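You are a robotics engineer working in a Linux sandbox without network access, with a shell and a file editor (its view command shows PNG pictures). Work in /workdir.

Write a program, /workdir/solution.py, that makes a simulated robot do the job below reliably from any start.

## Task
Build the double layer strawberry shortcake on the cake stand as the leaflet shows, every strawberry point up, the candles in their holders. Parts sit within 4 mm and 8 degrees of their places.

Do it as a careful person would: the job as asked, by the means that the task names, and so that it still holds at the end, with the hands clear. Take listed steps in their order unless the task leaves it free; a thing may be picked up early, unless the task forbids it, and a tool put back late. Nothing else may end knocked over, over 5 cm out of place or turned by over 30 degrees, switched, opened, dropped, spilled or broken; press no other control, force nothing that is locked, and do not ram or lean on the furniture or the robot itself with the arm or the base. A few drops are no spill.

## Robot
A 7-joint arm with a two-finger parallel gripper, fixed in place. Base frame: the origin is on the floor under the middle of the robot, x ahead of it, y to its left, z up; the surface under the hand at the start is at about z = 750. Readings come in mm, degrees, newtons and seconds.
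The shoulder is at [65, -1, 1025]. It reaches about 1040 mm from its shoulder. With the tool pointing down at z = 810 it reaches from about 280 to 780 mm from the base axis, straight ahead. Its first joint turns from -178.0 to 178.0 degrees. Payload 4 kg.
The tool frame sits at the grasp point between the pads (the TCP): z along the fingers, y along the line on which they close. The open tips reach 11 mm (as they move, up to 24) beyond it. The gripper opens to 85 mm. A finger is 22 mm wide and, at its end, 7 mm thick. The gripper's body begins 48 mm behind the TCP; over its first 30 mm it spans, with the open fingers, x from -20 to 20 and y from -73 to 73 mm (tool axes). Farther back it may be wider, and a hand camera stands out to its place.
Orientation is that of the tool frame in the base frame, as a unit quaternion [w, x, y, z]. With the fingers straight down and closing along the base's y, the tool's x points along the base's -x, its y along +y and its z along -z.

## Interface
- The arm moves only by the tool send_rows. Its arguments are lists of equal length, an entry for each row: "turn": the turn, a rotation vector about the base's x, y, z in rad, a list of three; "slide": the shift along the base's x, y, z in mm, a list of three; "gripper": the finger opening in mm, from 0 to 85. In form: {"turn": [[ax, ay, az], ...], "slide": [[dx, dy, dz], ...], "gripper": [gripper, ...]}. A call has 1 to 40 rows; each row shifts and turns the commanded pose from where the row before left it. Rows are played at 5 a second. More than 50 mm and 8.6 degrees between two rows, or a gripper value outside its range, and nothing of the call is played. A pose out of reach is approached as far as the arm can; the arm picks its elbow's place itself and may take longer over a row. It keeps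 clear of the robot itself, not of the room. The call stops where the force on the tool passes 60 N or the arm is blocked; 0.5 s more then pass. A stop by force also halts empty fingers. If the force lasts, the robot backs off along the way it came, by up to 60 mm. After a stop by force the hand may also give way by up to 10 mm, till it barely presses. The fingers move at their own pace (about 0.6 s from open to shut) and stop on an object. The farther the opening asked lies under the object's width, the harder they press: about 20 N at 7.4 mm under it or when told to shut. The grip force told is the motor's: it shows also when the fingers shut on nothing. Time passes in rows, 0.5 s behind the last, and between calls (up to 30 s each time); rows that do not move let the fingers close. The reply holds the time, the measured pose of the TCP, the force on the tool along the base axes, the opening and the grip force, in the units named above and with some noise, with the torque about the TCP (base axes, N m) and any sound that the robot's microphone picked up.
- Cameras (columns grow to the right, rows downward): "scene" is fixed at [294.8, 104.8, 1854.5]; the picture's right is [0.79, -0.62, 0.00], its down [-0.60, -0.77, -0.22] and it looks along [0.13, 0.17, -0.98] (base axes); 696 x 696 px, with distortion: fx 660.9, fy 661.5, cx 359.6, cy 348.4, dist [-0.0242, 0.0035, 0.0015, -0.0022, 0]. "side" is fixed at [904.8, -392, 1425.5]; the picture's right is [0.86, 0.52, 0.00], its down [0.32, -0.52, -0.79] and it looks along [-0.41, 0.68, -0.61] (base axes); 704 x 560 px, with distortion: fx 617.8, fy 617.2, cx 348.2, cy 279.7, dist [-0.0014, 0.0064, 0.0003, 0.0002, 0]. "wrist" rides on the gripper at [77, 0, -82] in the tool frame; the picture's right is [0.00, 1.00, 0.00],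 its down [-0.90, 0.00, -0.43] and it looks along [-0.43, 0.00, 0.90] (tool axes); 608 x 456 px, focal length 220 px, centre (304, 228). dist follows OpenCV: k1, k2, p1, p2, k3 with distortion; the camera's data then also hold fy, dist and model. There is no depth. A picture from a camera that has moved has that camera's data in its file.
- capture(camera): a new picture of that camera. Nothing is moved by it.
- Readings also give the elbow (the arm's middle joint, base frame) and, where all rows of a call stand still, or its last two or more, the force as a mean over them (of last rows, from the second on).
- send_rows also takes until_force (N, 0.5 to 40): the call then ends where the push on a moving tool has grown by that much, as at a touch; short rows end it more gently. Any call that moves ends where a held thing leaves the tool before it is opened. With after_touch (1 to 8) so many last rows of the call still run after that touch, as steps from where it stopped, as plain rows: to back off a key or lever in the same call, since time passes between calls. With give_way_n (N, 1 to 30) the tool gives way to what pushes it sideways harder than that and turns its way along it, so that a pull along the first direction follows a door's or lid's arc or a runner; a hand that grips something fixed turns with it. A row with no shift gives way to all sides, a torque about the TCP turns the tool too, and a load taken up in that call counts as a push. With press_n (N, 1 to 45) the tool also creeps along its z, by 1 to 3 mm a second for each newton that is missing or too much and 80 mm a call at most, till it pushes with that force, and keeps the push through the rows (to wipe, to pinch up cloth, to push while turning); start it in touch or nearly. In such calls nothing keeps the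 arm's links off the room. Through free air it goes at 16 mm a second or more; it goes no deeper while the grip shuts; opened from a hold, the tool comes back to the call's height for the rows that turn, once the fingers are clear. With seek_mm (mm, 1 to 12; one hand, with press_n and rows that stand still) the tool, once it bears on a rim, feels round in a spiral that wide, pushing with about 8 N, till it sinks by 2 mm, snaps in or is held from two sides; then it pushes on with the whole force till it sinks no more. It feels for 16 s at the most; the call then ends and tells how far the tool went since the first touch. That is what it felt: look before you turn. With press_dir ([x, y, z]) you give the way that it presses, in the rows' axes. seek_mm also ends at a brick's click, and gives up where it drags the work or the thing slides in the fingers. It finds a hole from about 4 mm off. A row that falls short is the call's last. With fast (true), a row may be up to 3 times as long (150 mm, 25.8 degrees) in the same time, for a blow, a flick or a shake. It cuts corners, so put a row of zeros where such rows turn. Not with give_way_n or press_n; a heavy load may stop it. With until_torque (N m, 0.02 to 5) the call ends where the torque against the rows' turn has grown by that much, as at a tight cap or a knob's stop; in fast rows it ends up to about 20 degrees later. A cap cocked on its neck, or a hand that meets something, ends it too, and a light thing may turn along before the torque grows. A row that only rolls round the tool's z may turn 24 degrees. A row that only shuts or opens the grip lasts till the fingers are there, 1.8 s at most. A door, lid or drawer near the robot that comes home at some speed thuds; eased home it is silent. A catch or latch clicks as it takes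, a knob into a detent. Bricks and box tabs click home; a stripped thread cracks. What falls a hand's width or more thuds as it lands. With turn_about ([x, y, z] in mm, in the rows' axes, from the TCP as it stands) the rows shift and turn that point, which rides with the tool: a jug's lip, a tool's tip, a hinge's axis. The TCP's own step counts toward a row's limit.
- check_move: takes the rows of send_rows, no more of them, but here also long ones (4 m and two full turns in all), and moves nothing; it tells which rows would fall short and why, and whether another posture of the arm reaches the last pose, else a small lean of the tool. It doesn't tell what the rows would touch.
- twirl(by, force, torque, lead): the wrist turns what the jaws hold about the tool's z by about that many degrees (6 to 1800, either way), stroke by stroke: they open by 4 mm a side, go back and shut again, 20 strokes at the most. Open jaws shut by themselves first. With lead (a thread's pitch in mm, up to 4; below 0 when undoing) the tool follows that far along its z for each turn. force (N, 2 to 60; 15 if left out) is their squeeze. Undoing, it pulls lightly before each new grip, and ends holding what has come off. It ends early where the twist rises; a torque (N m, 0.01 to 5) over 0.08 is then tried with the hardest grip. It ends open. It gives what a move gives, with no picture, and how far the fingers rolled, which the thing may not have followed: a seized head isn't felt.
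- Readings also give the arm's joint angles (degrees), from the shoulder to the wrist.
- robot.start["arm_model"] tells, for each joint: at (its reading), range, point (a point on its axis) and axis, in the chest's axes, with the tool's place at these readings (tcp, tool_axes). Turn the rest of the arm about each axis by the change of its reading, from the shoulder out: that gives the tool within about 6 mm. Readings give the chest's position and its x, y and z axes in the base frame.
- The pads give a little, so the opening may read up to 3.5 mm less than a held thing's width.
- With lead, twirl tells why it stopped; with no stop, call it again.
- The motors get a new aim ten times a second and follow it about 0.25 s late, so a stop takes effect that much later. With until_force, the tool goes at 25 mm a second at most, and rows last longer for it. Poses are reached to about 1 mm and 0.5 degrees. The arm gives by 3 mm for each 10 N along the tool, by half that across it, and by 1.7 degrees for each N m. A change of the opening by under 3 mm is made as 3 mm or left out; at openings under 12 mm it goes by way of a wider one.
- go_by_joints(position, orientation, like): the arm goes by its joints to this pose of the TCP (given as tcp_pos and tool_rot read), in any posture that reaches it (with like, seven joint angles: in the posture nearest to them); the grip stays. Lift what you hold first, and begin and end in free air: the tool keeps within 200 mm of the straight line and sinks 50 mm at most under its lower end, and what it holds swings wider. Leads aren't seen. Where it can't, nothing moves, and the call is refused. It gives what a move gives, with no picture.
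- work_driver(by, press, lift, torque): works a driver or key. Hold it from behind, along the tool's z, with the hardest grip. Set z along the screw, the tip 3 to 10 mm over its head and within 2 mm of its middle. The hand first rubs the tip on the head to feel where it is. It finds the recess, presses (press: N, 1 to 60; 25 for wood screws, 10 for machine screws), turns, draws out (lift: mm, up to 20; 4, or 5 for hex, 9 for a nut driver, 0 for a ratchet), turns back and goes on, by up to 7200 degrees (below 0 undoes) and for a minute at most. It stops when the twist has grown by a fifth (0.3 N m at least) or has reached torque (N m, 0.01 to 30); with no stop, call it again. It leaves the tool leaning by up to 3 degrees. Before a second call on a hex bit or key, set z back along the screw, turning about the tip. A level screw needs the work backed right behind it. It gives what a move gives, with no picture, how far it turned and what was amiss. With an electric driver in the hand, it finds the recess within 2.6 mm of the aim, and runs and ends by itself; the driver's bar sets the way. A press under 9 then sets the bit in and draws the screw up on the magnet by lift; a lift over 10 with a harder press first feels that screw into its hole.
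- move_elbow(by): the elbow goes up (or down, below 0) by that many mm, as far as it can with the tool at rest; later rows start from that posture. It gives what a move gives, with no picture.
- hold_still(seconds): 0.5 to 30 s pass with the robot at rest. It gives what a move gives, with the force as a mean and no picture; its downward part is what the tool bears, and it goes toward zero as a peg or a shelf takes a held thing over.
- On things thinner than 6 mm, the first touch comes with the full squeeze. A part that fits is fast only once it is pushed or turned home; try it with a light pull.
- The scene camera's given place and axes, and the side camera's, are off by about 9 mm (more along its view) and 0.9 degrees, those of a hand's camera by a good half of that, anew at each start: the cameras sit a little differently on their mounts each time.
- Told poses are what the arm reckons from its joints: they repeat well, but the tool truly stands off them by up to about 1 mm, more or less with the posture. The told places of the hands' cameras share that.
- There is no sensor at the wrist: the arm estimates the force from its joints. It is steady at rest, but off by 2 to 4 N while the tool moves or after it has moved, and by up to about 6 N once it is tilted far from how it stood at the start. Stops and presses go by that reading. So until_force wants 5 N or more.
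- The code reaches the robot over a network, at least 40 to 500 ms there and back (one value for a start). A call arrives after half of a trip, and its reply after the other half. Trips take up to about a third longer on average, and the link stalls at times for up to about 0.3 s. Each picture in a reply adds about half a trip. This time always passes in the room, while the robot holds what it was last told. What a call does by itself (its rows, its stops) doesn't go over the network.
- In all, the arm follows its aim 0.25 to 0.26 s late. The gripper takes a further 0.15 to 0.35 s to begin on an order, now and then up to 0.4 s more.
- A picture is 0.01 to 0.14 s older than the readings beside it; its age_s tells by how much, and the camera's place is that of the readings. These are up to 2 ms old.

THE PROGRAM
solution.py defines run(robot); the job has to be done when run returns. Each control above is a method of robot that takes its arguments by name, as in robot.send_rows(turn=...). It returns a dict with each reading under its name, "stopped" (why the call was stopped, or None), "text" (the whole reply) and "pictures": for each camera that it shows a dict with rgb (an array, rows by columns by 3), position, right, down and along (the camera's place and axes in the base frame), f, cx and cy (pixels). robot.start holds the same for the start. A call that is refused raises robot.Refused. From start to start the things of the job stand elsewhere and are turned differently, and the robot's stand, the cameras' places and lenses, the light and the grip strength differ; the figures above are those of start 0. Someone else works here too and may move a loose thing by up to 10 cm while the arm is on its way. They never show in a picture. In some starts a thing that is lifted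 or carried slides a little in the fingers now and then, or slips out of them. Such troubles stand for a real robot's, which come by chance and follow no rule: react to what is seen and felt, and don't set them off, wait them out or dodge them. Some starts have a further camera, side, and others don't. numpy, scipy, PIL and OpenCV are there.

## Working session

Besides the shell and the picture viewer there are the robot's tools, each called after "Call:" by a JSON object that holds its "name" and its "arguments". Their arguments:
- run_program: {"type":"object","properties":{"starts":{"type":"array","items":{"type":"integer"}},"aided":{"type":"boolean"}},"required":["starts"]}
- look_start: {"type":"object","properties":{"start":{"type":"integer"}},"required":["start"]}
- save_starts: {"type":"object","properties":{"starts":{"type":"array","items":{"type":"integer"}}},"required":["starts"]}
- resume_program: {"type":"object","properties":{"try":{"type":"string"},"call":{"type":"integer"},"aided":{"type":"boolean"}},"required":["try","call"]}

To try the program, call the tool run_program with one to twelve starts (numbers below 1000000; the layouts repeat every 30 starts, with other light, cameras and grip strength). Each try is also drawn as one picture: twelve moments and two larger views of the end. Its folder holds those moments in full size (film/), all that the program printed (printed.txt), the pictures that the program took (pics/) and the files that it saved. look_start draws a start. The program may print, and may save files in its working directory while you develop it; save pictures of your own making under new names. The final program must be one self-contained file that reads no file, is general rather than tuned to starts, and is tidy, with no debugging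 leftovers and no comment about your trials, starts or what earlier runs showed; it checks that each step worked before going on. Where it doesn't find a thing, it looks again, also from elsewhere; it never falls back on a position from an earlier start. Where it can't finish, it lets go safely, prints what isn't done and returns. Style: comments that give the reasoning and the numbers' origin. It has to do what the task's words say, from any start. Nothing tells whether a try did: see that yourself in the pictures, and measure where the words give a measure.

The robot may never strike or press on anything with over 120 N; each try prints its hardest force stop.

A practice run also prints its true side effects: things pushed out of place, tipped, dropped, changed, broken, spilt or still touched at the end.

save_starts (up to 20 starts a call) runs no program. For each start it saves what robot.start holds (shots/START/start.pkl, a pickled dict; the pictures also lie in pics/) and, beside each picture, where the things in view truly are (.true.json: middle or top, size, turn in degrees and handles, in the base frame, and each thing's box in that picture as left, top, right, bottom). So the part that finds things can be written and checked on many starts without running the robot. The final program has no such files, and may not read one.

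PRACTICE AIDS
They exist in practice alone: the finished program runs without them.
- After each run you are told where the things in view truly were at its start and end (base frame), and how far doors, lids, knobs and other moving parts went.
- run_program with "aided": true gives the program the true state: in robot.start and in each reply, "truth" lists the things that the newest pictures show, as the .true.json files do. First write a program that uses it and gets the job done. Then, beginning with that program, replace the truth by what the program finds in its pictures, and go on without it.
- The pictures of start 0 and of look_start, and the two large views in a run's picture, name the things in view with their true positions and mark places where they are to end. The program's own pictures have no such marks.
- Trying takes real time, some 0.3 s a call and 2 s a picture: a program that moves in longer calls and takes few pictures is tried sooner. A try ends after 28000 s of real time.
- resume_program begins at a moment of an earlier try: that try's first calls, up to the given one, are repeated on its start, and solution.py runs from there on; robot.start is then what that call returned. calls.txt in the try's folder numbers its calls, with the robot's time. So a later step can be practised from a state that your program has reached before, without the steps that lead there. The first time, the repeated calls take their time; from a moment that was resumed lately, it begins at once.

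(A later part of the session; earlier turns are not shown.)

```bash
cd /workdir; ls -t dev | head -40; cat mk.sh; sed -n 1,140p src/p5_bench.py
```

```text
sc4.py
seq.py
sc3.py
g24.py
g23.py
g22.py
g19.py
g21.py
m26.py
st26.py
sc2.py
cov3.py
exp.py
g20.py
cand.py
g18.py
g17.py
emb.py
cov2.py
cov.py
tin3.py
g16.py
g15.py
ub3.py
ub2.py
ub.py
w1.py
moved3.py
g14.py
rd.py
sl2.py
c3.py
c2.py
g13.py
wrap.py
k14.py
h1.py
g12.py
sl.py
t2.py
#!/bin/bash
# ./mk.sh [dev [experiment]]
cd /workdir; cat src/p[0-9]_*.py > solution.py
if [ -n "$1" ]; then cat dev/wrap.py >> solution.py; fi
if [ -n "$2" ]; then cat dev/$2.py >> solution.py; fi
python -c "import ast;exec(open('solution.py').read())"
# ---------------------------------------------------------------------------------------------
# Where things are, and how the hand gets about between them
# ---------------------------------------------------------------------------------------------

TABLE = 750.     # as the task gives it, roughly; only the first looks rest on it
LEAFLET = 165.   # its foot stands so far behind the middle of the stand, and it leans back by 30 degrees


class Bench:
    def __init__(self, robot):
        self.robot = robot
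        self.hand = Hand(robot)
        self.mount = np.zeros(6)
        self.board = TABLE + 10
        self.stand = None        # its pose, as last seen
        self.bottom = BottomLayer()
        self.top = TopLayer()
        self.heading = 0.        # the direction of the row in which the kit is laid out
        self.behind = np.zeros(3)   # across that row, toward the leaflet
        self.headway = 110.      # whatever is not known yet stays under this height above the board
        self.loose = {'berry': [], 'candle': []}     # feet of those that stand ready to be taken
        self.fixed = {'berry': [], 'candle': []}     # feet of those that stand in view on the cake
        self.dismissed = []      # spots that held nothing when looked at closely

    # ----- getting about -----

    def floors(self):
        """What things can rest on, as upright cylinders: the middle of the top, and the radius."""
        floors = [(at(self.stand.pos, self.board + DISH_HEIGHT), STAND_RADIUS)]
        for layer in (self.bottom, self.top):
            floors += [(layer.tin, TIN_RADIUS), (layer.pos, LAYER_RADIUS)]
        return floors

    def posts(self):
        """All that the hand could run into, in the same form."""
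        posts = self.floors() + [(at(self.stand.pos, self.board + RIM_HEIGHT), STAND_RADIUS), (self.bottom.pos + 25 * UP, 38.)]
        posts += [(placed(self.bottom, peak + height * UP), radius) for peak in PEAKS for height, radius in ((12, 15.5), (PEAK_HEIGHT, 13))]
        posts += [(placed(self.top, ring + 5.6 * UP), 20.6) for ring in RINGS]
        posts += [(placed(self.top, holder + HOLDER_HEIGHT * UP), 7.7) for holder in HOLDERS]
        posts += [(foot + 30 * UP, BERRY_WIDTH / 2) for foot in self.loose['berry'] + self.fixed['berry']]
        posts += [(foot + 77 * UP, 5.) for foot in self.loose['candle'] + self.fixed['candle']]
        if self.behind.any():   # the leaflet, as a flight of steps that are nearly straight
            posts += [(self.stand.pos + (LEAFLET + .57 * height + 3000) * self.behind + (height + 30) * UP, 3000.)
                      for height in range(0, 270, 30)]
        return posts

    def headroom(self, poses, points, margin, blankets=()):
        """For each tool pose, how far the points are above all that lies under them or within `margin` beside them."""
        tops, radii = map(np.array, zip(*self.posts(), *blankets))
        rooms = []
        for pose in poses:
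            world = placed(pose, points)
            under = np.linalg.norm(world[:, None, :2] - tops[:, :2], axis=2) < radii + margin
            rooms.append(np.min(world[:, 2] - np.where(under, tops[:, 2], self.board).max(axis=1)))
        return np.array(rooms)

    def withdraw(self):
        """Takes the empty hand up over everything, the leaflet included, and into its usual posture."""
        hand = self.hand
        with contextlib.suppress(Trouble):
            hand.move(Pose(at(hand.pose.pos, max(hand.pose.pos[2], self.board + 330)), hand.pose.rot))
        if hand.flipped() and hand.pose.pos[2] > self.board + 250:
            with contextlib.suppress(Trouble):   # the next move then starts elsewhere, and tries again
                hand.swing(reachable(Pose(hand.pose.pos, pointing(azimuth_of(hand.pose.pos)))))

    def travel(self, pose, opening=None):
        """Goes to the pose, or to as far above it as is clear by 12 mm, with the fingers at this opening.
        The way stays low, so that a thing that slips out does not fall far."""
        hand = self.hand
        if hand.flipped() and not hand.confirm:
            self.withdraw()
        opening = hand.opening if opening is None else opening
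        way = [hand.pose] + hand.way_to(pose)
        blankets = [(self.stand.pos + self.headway * UP, 2000.), (self.bottom.pos + PEAK_HEIGHT * UP, LAYER_RADIUS),
                    (self.top.pos + HOLDER_HEIGHT * UP, LAYER_RADIUS)]
        points = np.vstack([hand_points(opening), hand_points(hand.opening), hand.load])
        for _ in range(2):   # once more, as a row that is raised may have to come nearer, over something else
            spots = np.array([row.pos for row in way])
            clear = spots[:, 2] - self.headroom(way, points, 15., blankets) + 12
            # It climbs at 45 degrees and is up 25 mm early, since the arm cuts corners.
            gone = np.append(0, np.cumsum(np.linalg.norm(np.diff(spots[:, :2], axis=0), axis=1)))
            heights = np.max(clear - np.maximum(abs(gone[:, None] - gone) - 25, 0), axis=1)
            way = [reachable(Pose(at(row.pos, max(row.pos[2], height)), row.rot)) for row, height in zip(way, heights)]
        if way[0].pos[2] > hand.pose.pos[2] + 3:
            way[:1] = line(hand.pose, way[0], 120.)
        hand.opening = opening
        hand.follow(way)

    # ----- looking -----

    def look(self):
        return View(self.robot.capture(camera='wrist')['pictures']['wrist'], self.mount)

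    def look_down(self, point, height=205., lean=10.):
        """From 205 mm up a layer fills the part of the picture that the open fingers leave free."""
        self.travel(camera_at(point + height * UP, azimuth_of(point), lean), None if self.hand.confirm else 85.)
        return self.look()

    def lookouts(self):
        """Views from high above that together cover the board and all sides of the cake."""
        for along, behind in ((0, -110), (-250, -70), (250, -70), (-170, 100), (170, 100), (0, -220)):
            yield self.look_down(self.stand.pos + flat(self.heading, along) + behind * self.behind, 350., 14.)

    def stand_guesses(self):
        """Rough places of the stand: by the fixed cameras, and where the arm hides it, by the hand's."""
        for picture in self.robot.start['pictures'].values():
            yield from find_rims(View(picture), self.board, np.zeros(3), 900)
        for turn in (0, 45, -45, 90, -90):
            azimuth = azimuth_of(self.robot.start['tcp_pos']) + turn
            self.hand.swing(camera_at(flat(azimuth, 560) + (TABLE + 450) * UP, azimuth, 15))
            yield from find_rims(self.look(), self.board, np.zeros(3), 900)

    def overview(self):
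        """Finds the stand and the two layers, roughly, from high above. Returns the picture."""
        for guess in self.stand_guesses():
            # From a little nearer than the stand, the berries in front of it are clear of the fingers.
            azimuth = azimuth_of(guess)
            self.hand.swing(camera_at(at(guess - flat(azimuth, 70), TABLE + 440), azimuth, 15))
            self.hand.wait(.5)
            view = self.look()
            for stand in find_rims(view, self.board, guess):
                discs = find_discs(view, (0, 0, 1), self.board + TIN_HEIGHT + LAYER_THICKNESS, LAYER_RADIUS, guess, 450)
                layers = [centre for _, centre in discs if apart(centre, stand) > 200][:2]
                if len(layers) == 2:
                    # Only the top layer has yellow holders near its middle.
                    around = np.array([[7 * UP + flat(a, r) for a in range(0, 360, 5)] for r in range(15, 45, 3)])
                    layers.sort(key=lambda centre: sample(pinkness(view), view.project(centre + around)).min())
                    self.stand = standing(stand)
                    self.top.note(standing(layers[0]))
                    self.bottom.note(standing(layers[1]))
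                    return view
        raise Trouble('the stand and the two layers were not found')

    def feel_height(self):
        """Pictures tell heights only to 2 mm, too little for a pinch that ends 2 mm above the sponge.
        So the shut fingers touch the empty dish. Returns a picture of the stand."""
        hand = self.hand
        for _ in range(3):
            dish = Pose(self.stand.pos + (DISH_HEIGHT + TIP) * UP, pointing(azimuth_of(self.stand.pos)))
            self.travel(shifted(dish, 120 * UP), 0.)
```

```bash
cd /workdir; d=runs/100_start328; cat $d/pics/430_wrist.json; ls $d/pics | head -40 | tr '\n' ' '; python - <<'E'
from PIL import Image
d='/workdir/runs/100_start328/pics/'
n=[421,430,434,436,440,443,447,449]
M=Image.new('RGB',(4*400,2*400))
for i,k in enumerate(n):
    im=Image.open(d+f'{k}_wrist.png').crop((224,130,384,290)).resize((400,400),Image.LANCZOS)
    M.paste(im,((i%4)*400,(i//4)*400))
M.save('/tmp/m328.png')
E
```

```text
{"position": [599.1, 347.8, 1084.1], "right": [0.4915, -0.8709, 0.0023], "down": [-0.8676, -0.4894, 0.0879], "along": [-0.0753, -0.0452, -0.9961], "f": 220.1, "cx": 304.0, "cy": 228.0, "age_s": 0.042}000_scene.json 000_scene.png 000_side.json 000_side.png 000_wrist.json 000_wrist.png 004_wrist.json 004_wrist.png 013_wrist.json 013_wrist.png 015_wrist.json 015_wrist.png 019_wrist.json 019_wrist.png 022_wrist.json 022_wrist.png 025_wrist.json 025_wrist.png 028_wrist.json 028_wrist.png 031_wrist.json 031_wrist.png 034_wrist.json 034_wrist.png 036_wrist.json 036_wrist.png 039_wrist.json 039_wrist.png 042_wrist.json 042_wrist.png 055_wrist.json 055_wrist.png 057_wrist.json 057_wrist.png 059_wrist.json 059_wrist.png 074_wrist.json 074_wrist.png 077_wrist.json 077_wrist.png 
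```

View /tmp/m328.png

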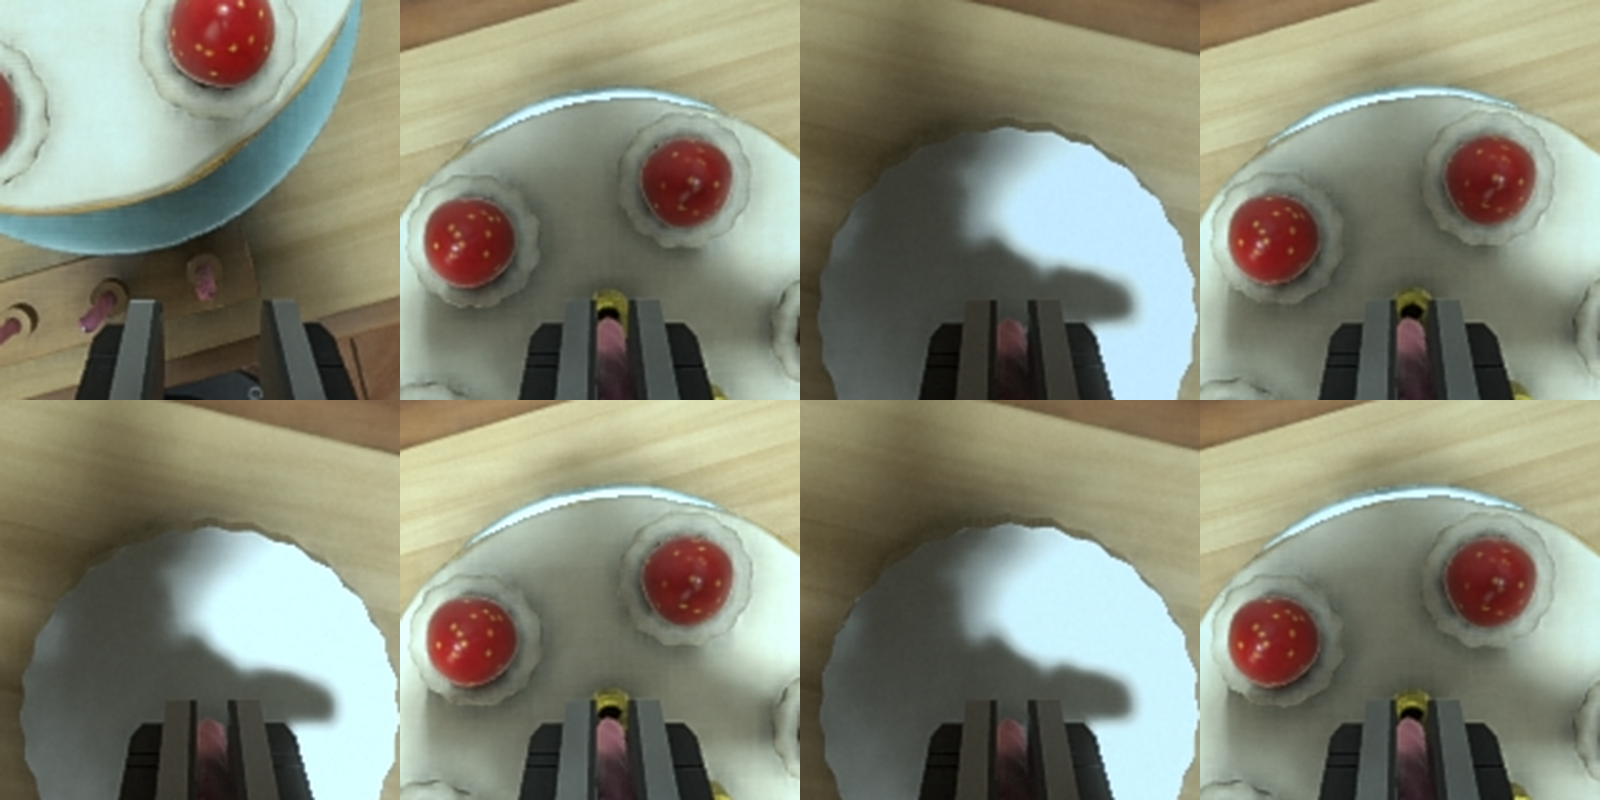

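```bash
cd /workdir; cat dev/cand.py | head -40; cat dev/wrap.py; sed -n 140,215p src/p5_bench.py; grep -n "def pointing" -A14 src/p4_hand.py;  grep -n "def camera_at" -A10 src/p4_hand.py; grep -n "def hand_points" -A22 src/p4_hand.py
```

```text
import sys,time; sys.path.insert(0,'.')
exec(open('solution.py').read())
class R: start={}
job=Job(R()); restore(job,'runs/081_start216/state_422_place_candle.pk'); job.loose['candle'].pop(0)
def search(candle):
    azimuth=azimuth_of(candle.rot[:,2])
    rots = [pointing(azimuth + back, lean) for back in (0, 180) for lean in (0, -20, 20, -35, 35)]
    for k,(stations, opening, margin) in enumerate((((52, 58, 46, 40), 18., 1.5), (range(64, 3, -3), 13., .5))):
        grasp = job.clearest([Pose(placed(candle, station * UP) - (TIP - depth) * rot[:, 2], rot) for rot in rots
                               for station in stations for depth in (8, 5, 3, 0)], opening, 25., margin)
        if grasp is not None:
            ih=chain(inverse(grasp),candle)
            return k,ih.pos,righting_lean(ih),(ih.pos@ih.rot)[2],job.headroom([grasp],hand_points(opening),margin)
t=time.time(); print(search(pointed(np.array([541.4,345,900.8]),np.array([.732,.681,-.003]))),time.time()-t)
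print(job.top.pos)


# ---- development wrapper ----
import pickle, sys, traceback
np.set_printoptions(precision=1,suppress=True,linewidth=200)
def LOG(*a): open('log.txt','a').write(' '.join(str(x) for x in a)+'\n')
def caller():
    f=sys._getframe(2)
    while f and (f.f_code.co_name in ('look','look_down','approach','follow','move','travel','rise','settle','grip','release','wait','mean_squeeze','w','<listcomp>','swing','lookouts','<lambda>','<genexpr>','wrapped') ): f=f.f_back
    return f.f_code.co_name
class Proxy:
    def __init__(s,robot): s.r=robot; s.start=robot.start; s.Refused=robot.Refused; s.n=0; s.state=robot.start; s.truth=robot.start.get('truth',[]); s.calls=0
    def capture(s,camera):
        r=s.r.capture(camera=camera); s.n+=1; s.calls+=1; pic=dict(r['pictures'][camera]); pic['rgb']=None; tag=caller(); s.truth=r.get('truth',[])
        pickle.dump(dict(pic=pic,truth=s.truth,mount=JOB.mount,board=JOB.board,state={k:v for k,v in s.state.items() if k not in('pictures','truth','arm_model')},png=cv2.imencode('.png',r['pictures'][camera]['rgb'])[1]),open(f'{s.n:03d}_{tag}.pkl','wb'))
        LOG(f"#{s.n} c{s.calls} t{s.state['time']:.0f} {tag}",s.state['tcp_pos'],f"w{s.state['width']}/{s.state['grip_force']}",'F',s.state['force'])
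        return r
    def __getattr__(s,n):
        def call(**k):
            s.calls+=1; r=getattr(s.r,n)(**k)
            if 'tcp_pos' in r: s.state=r
            if r.get('stopped'): LOG('  STOP',caller(),r['stopped'][:60],r['tcp_pos'],r['width'],r['grip_force'])
            elif n=='hold_still' or n=='send_rows' and not np.any(k['slide']): LOG('  grip',caller(),round(k.get('gripper',[-1])[0],1),f"-> {r['width']}/{r['grip_force']}",'Fz',r['force'][2])
            return r
        return call
_fit=fit; DEPTH=[0]
def fit(views,shape,pose,free,*a,**k):
    p,s=_fit(views,shape,pose,free,*a,**k); who=sys._getframe(1).f_code.co_name
    name={id(v):n for n,v in globals().items() if n in('STAND','BOTTOM','TOP','BERRY','CANDLE','CANDLE_END','CANDLE_TOP')}.get(id(shape),'BOTTOM' if len(shape)==9 else 'TOP')
    if who=='fit_layer': who='find_layer' if sys._getframe(3).f_code.co_name!='approach' else 'approach'
    if who not in ('calibrate','fit_layer') and not who.startswith('<'):
        key={'STAND':'stand','BOTTOM':'bottom','TOP':'top','BERRY':'straw'}.get(name,'?'); c=p.pos+p.rot[:,2]*{'STAND':15,'BOTTOM':-3.5,'TOP':-12,'BERRY':15}.get(name,0)
        T=[t for t in PROXY.truth if key in t['name']]; o=''
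        if T:
            t=min(T,key=lambda t:np.linalg.norm(c-t['centre'])); o=f"| vs truth {c-t['centre']} tilt {t['tilt']}"+(f" yaw {t['yaw']}" if key in('top','bottom') else '')
        LOG(f'    fit {who} {name}',p.pos,'moved',p.pos-pose.pos,f'yaw {yaw_of(p):.1f} tilt {tilt_of(p):.1f} share {s:.2f}',o)
    return p,s
_fl=fit_layer
def fit_layer(*a):
    r=_fl(*a); LOG(f'    lead {r[1]:.1f} off {apart(r[0].pos,a[1].pos):.1f}'); return r
_so=strain_of
def strain_of(*a):
    r=_so(*a); LOG(f'    strain {type(a[1]).__name__} {100*(3-np.trace(r)):.1f}'); return r
_init=Job.__init__
BOTTOM,TOP=BottomLayer.shape,TopLayer.shape
def init(self,robot):
    global JOB; JOB=self; _init(self,robot)
Job.__init__=init
def traced(name):
    f=getattr(Job,name)
    def wrapped(self,*a,**k):
        if name in SAVE: pickle.dump({k:(tuple(v) if isinstance(v,Pose) else [v.pos,v.rot,v.tin,v.touched,v.places,v.knobs,[p.cloud for p in v.shape]] if isinstance(v,Layer) else v) for k,v in vars(self).items() if k not in('robot','hand')}|{'opening':self.hand.opening},open(f'state_{PROXY.calls:03d}_{name}.pk','wb'))
        LOG('>',name,f"c{PROXY.calls} t{PROXY.state['time']:.0f}",*((a[0].rot@a[1],a[2]) if name=='nudge' else ()))
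        try: r=f(self,*a,**k)
        except Trouble as e: LOG('  RAISE',name,repr(e)); raise
        if name=='nudge': r=a[0]
        if name in('nudge','inspect','feel_candle') and r is not None: LOG('  =',name,r.pos,f'yaw {yaw_of(r):.1f} axis',r.rot[:,2]*100,[(t['centre'],t['yaw'],t['tilt']) for t in PROXY.truth if np.linalg.norm(t['centre']-r.pos)<25])
        if name=='place_berry': LOG('  = error',round(apart(r,placed(*a)),2))
        if name=='survey': LOG('  mount',self.mount,'board',round(self.board,1),'strength',0,len(self.loose['berry']),np.array(self.loose['candle']).tolist())
        return r
    setattr(Job,name,wrapped)
SAVE=('place_bottom','place_top','place_candle','fill')
for n in SAVE+('survey','place_berry','recover_berry','nudge','inspect','put_on_tin','feel_candle','pick_lying_candle','insert_candle','check_berries','pinch_holder','check_cake'):
    if hasattr(Job,n): traced(n)
def restore(job,path):
    d=pickle.load(open(path,'rb')); job.hand.opening=d.pop('opening')
    for k,v in d.items():
        if k in('top','bottom'): L=getattr(job,k); L.pos,L.rot,L.tin,L.touched=v[:4]; len(v)>4 and vars(L).update(places=v[4],knobs=v[5],shape=[Part(c,p.contrast) for c,p in zip(v[6],L.shape)])
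        else: setattr(job,k,Pose(*v) if isinstance(v,tuple) else v)
_run=run
def run(robot):
    global PROXY; PROXY=Proxy(robot)
    try: (globals().get('experiment') or _run)(PROXY)
    except Exception: LOG(traceback.format_exc()); raise
            self.travel(shifted(dish, 120 * UP), 0.)
            hand.move(shifted(dish, 25 * UP))
            touched = not hand.move(shifted(dish, -30 * UP), 8., until_force=6)
            board = hand.pose.pos[2] - TIP - DISH_HEIGHT
            hand.rise(110)
            # Had the stand been moved meanwhile, the touch may have been on its rim.
            view = self.look_down(self.stand.pos, 330.)
            for stand in find_rims(view, self.board, self.stand.pos):
                self.stand = standing(stand)
                if touched and apart(stand, dish.pos) < 70:
                    self.board, self.stand = board, standing(at(stand, board))
                    return view
        raise Trouble('the dish of the stand was not felt')

    def calibrate_camera(self, views):
        """The told camera pose is off by several mm, more than a ring or a holder forgives. The
        berries beside each layer serve as targets; pictures of them are added to the given ones."""
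        overview = views[0]
        spots = [overview.on_level(patch.mean(axis=0), self.board + 13) for patch in blobs(red_mask(overview), 50)]
        # Those printed on the leaflet seem to lie far behind the stand.
        spots = [spot for spot in spots
                 if apart(spot, self.stand.pos) < 500 and apart(spot, np.zeros(2)) < apart(self.stand.pos, np.zeros(2)) + 100]
        if not spots:
            raise Trouble('no berries were found')
        for layer, poses in ((self.bottom, ((0, 28), (-80, -12), (80, 20))), (self.top, ((80, -12), (0, 0), (-80, 20)))) * 2:
            group = np.mean(sorted(spots, key=lambda spot: apart(spot, layer.pos))[:7], axis=0)
            for twist, lean in poses:
                azimuth = azimuth_of(group) + twist
                self.travel(camera_at(group - 235 * pointing(azimuth, lean - 14)[:, 2], azimuth, lean), 85.)
                views.append(self.look())
            found = layer is self.top and calibrate(views, self.stand)
            if found:
                self.mount, self.loose['berry'] = found
                for view in views:
                    view.camera = varied(view.told, self.mount)
                return
        raise Trouble('the hand camera could not be calibrated')

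    def find_stand(self):
        for height in (270., 270., 360.):
            view = self.look_down(at(self.stand.pos, self.board), height)
            for stand in find_rims(view, self.board, self.stand.pos, hidden=.45):   # a layer may lie across the rim
                moved = apart(stand, self.stand.pos)
                self.stand, share = fit([view], STAND, standing(stand), (0, 1), (10, 4, 2))
                if share > .4 and moved < 30:
                    return
        raise Trouble('the stand was not found')

    def find_layer(self, layer, *levels):
        """Notes the pose of a layer that lies level at one of these heights, and returns the picture.
        Where it is not just where it was, looks round for it."""
        # The best of thousands of wrong poses leads by 3 to 7, a bare layer by 10 to 25. In between, it looks again.
        for height, span, sure in ((205., 21, 9), (205., 39, 9), (300., 39, 9), (205., 39, 8), (205., 21, 6.7)):
            # At the edge of its reach the arm has to lean outward.
            view = self.look_down(at(layer.pos, levels[0]), height, 18. if apart(layer.pos, np.zeros(2)) > 720 else 10.)
            pose, lead = max((fit_layer(view, layer, z, span) for z in levels), key=lambda fitted: fitted[1])
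            if lead > 6.7:
                layer.note(pose)
                if lead > sure:
                    return view
            else:
                for _, centre in find_discs(view, (0, 0, 1), levels[0], LAYER_RADIUS, layer.pos, 130)[:1]:
                    layer.note(Pose(centre, layer.rot))
        raise Trouble('a sponge layer was not found lying level')

    def approach(self, layer, pose, opening=None):
        """Brings the tool to a pose just over a layer, and returns a picture from there. If that does
        not show the layer where it was, it is looked up anew, and the hand follows it."""
        self.travel(pose, opening)
        view, before = self.look(), layer.pos
        if apart(fit_layer(view, layer, before[2])[0].pos, before) < 4:
            return view
        self.find_layer(layer, before[2])
        by = layer.pos - before
        if apart(before, self.stand.pos) < 25 and np.linalg.norm(by) > 3:   # it went with the stand, and so did all else on it
            self.stand = shifted(self.stand, by)
18:def pointing(azimuth, lean=0.):
19-    """Tool axes with the fingers down and the camera toward `azimuth`; `lean` swings the tips that way."""
20-    return spin(flat(azimuth - 90), lean) @ np.column_stack([flat(azimuth), flat(azimuth - 90), -UP])
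21-
22-
23-def facing(azimuth, point, period=180.):
24-    """Of the azimuths that are a period apart, the one that points most nearly away from the robot."""
25-    return azimuth_of(point) + wrap(azimuth - azimuth_of(point), period)
26-
27-
28-def camera_at(point, azimuth, lean):
29-    """The tool pose that puts the hand camera at this point."""
30-    rot = pointing(azimuth, lean)
31-    return Pose(point - rot @ CAMERA, rot)
32-
28:def camera_at(point, azimuth, lean):
29-    """The tool pose that puts the hand camera at this point."""
30-    rot = pointing(azimuth, lean)
31-    return Pose(point - rot @ CAMERA, rot)
32-
33-
34-def backed(pose, by):
35-    """The tool pose, drawn back along its fingers."""
36-    return shifted(pose, -by * pose.rot[:, 2])
37-
38-
58:def hand_points(opening):
59-    """Points on the outside of the hand, in the tool frame: the pads, their links, the body with the wrist
60-    behind it, and the camera. The sizes are the task's, and from pictures of the hand by the side camera."""
61-    half = opening / 2
62-    pads = [(x, side * y, z) for x in (-11, -4, 4, 11) for y in (half, half + 7) for z in (TIP, 12, 0, -12) for side in (1, -1)]
63-    # A finger's outer link runs up to a knuckle that stays over 60 mm out, however far the fingers shut.
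64-    links = [(half + 18, -16), (half + 15, -48), (half, -48), *np.linspace((half + 31, -29), (63 + half / 4, -60 - half / 2), 5)]
65-    knuckles = [(x, side * y, z) for x in (-19, -6, 6, 19) for y, z in links for side in (1, -1)]
66-    body = [flat(a, 46) - depth * UP for a in range(0, 360, 20) for depth in range(78, 260, 20)]
67-    camera = [CAMERA + (x, y, z) for x in (-20, 0, 20) for y in (-30, -15, 0, 15, 30) for z in (-25, 10)]
68-    return np.vstack([pads, knuckles, body, camera])
69-
70-
71-def ease(row, first, last):
72-    """The share of a move that is done at this row, if it starts and ends gently at the other two."""
73-    return (1 - np.cos(np.pi * np.clip((row - first) / (last - first), 0, 1))) / 2
74-
75-
76-def line(start, end, speed=170.):
77-    """A pose for each row of a straight move; at most 34 mm and 7.6 degrees a row, under the robot's limits."""
78-    turn = np.degrees(Rotation.from_matrix(end.rot @ start.rot.T).magnitude())
79-    rows = int(5 * max(np.linalg.norm(end.pos - start.pos) / speed, turn / 38) * np.pi / 2) + 1
80-    return [between(start, end, ease(row + 1, 0, rows)) for row in range(rows)]
```

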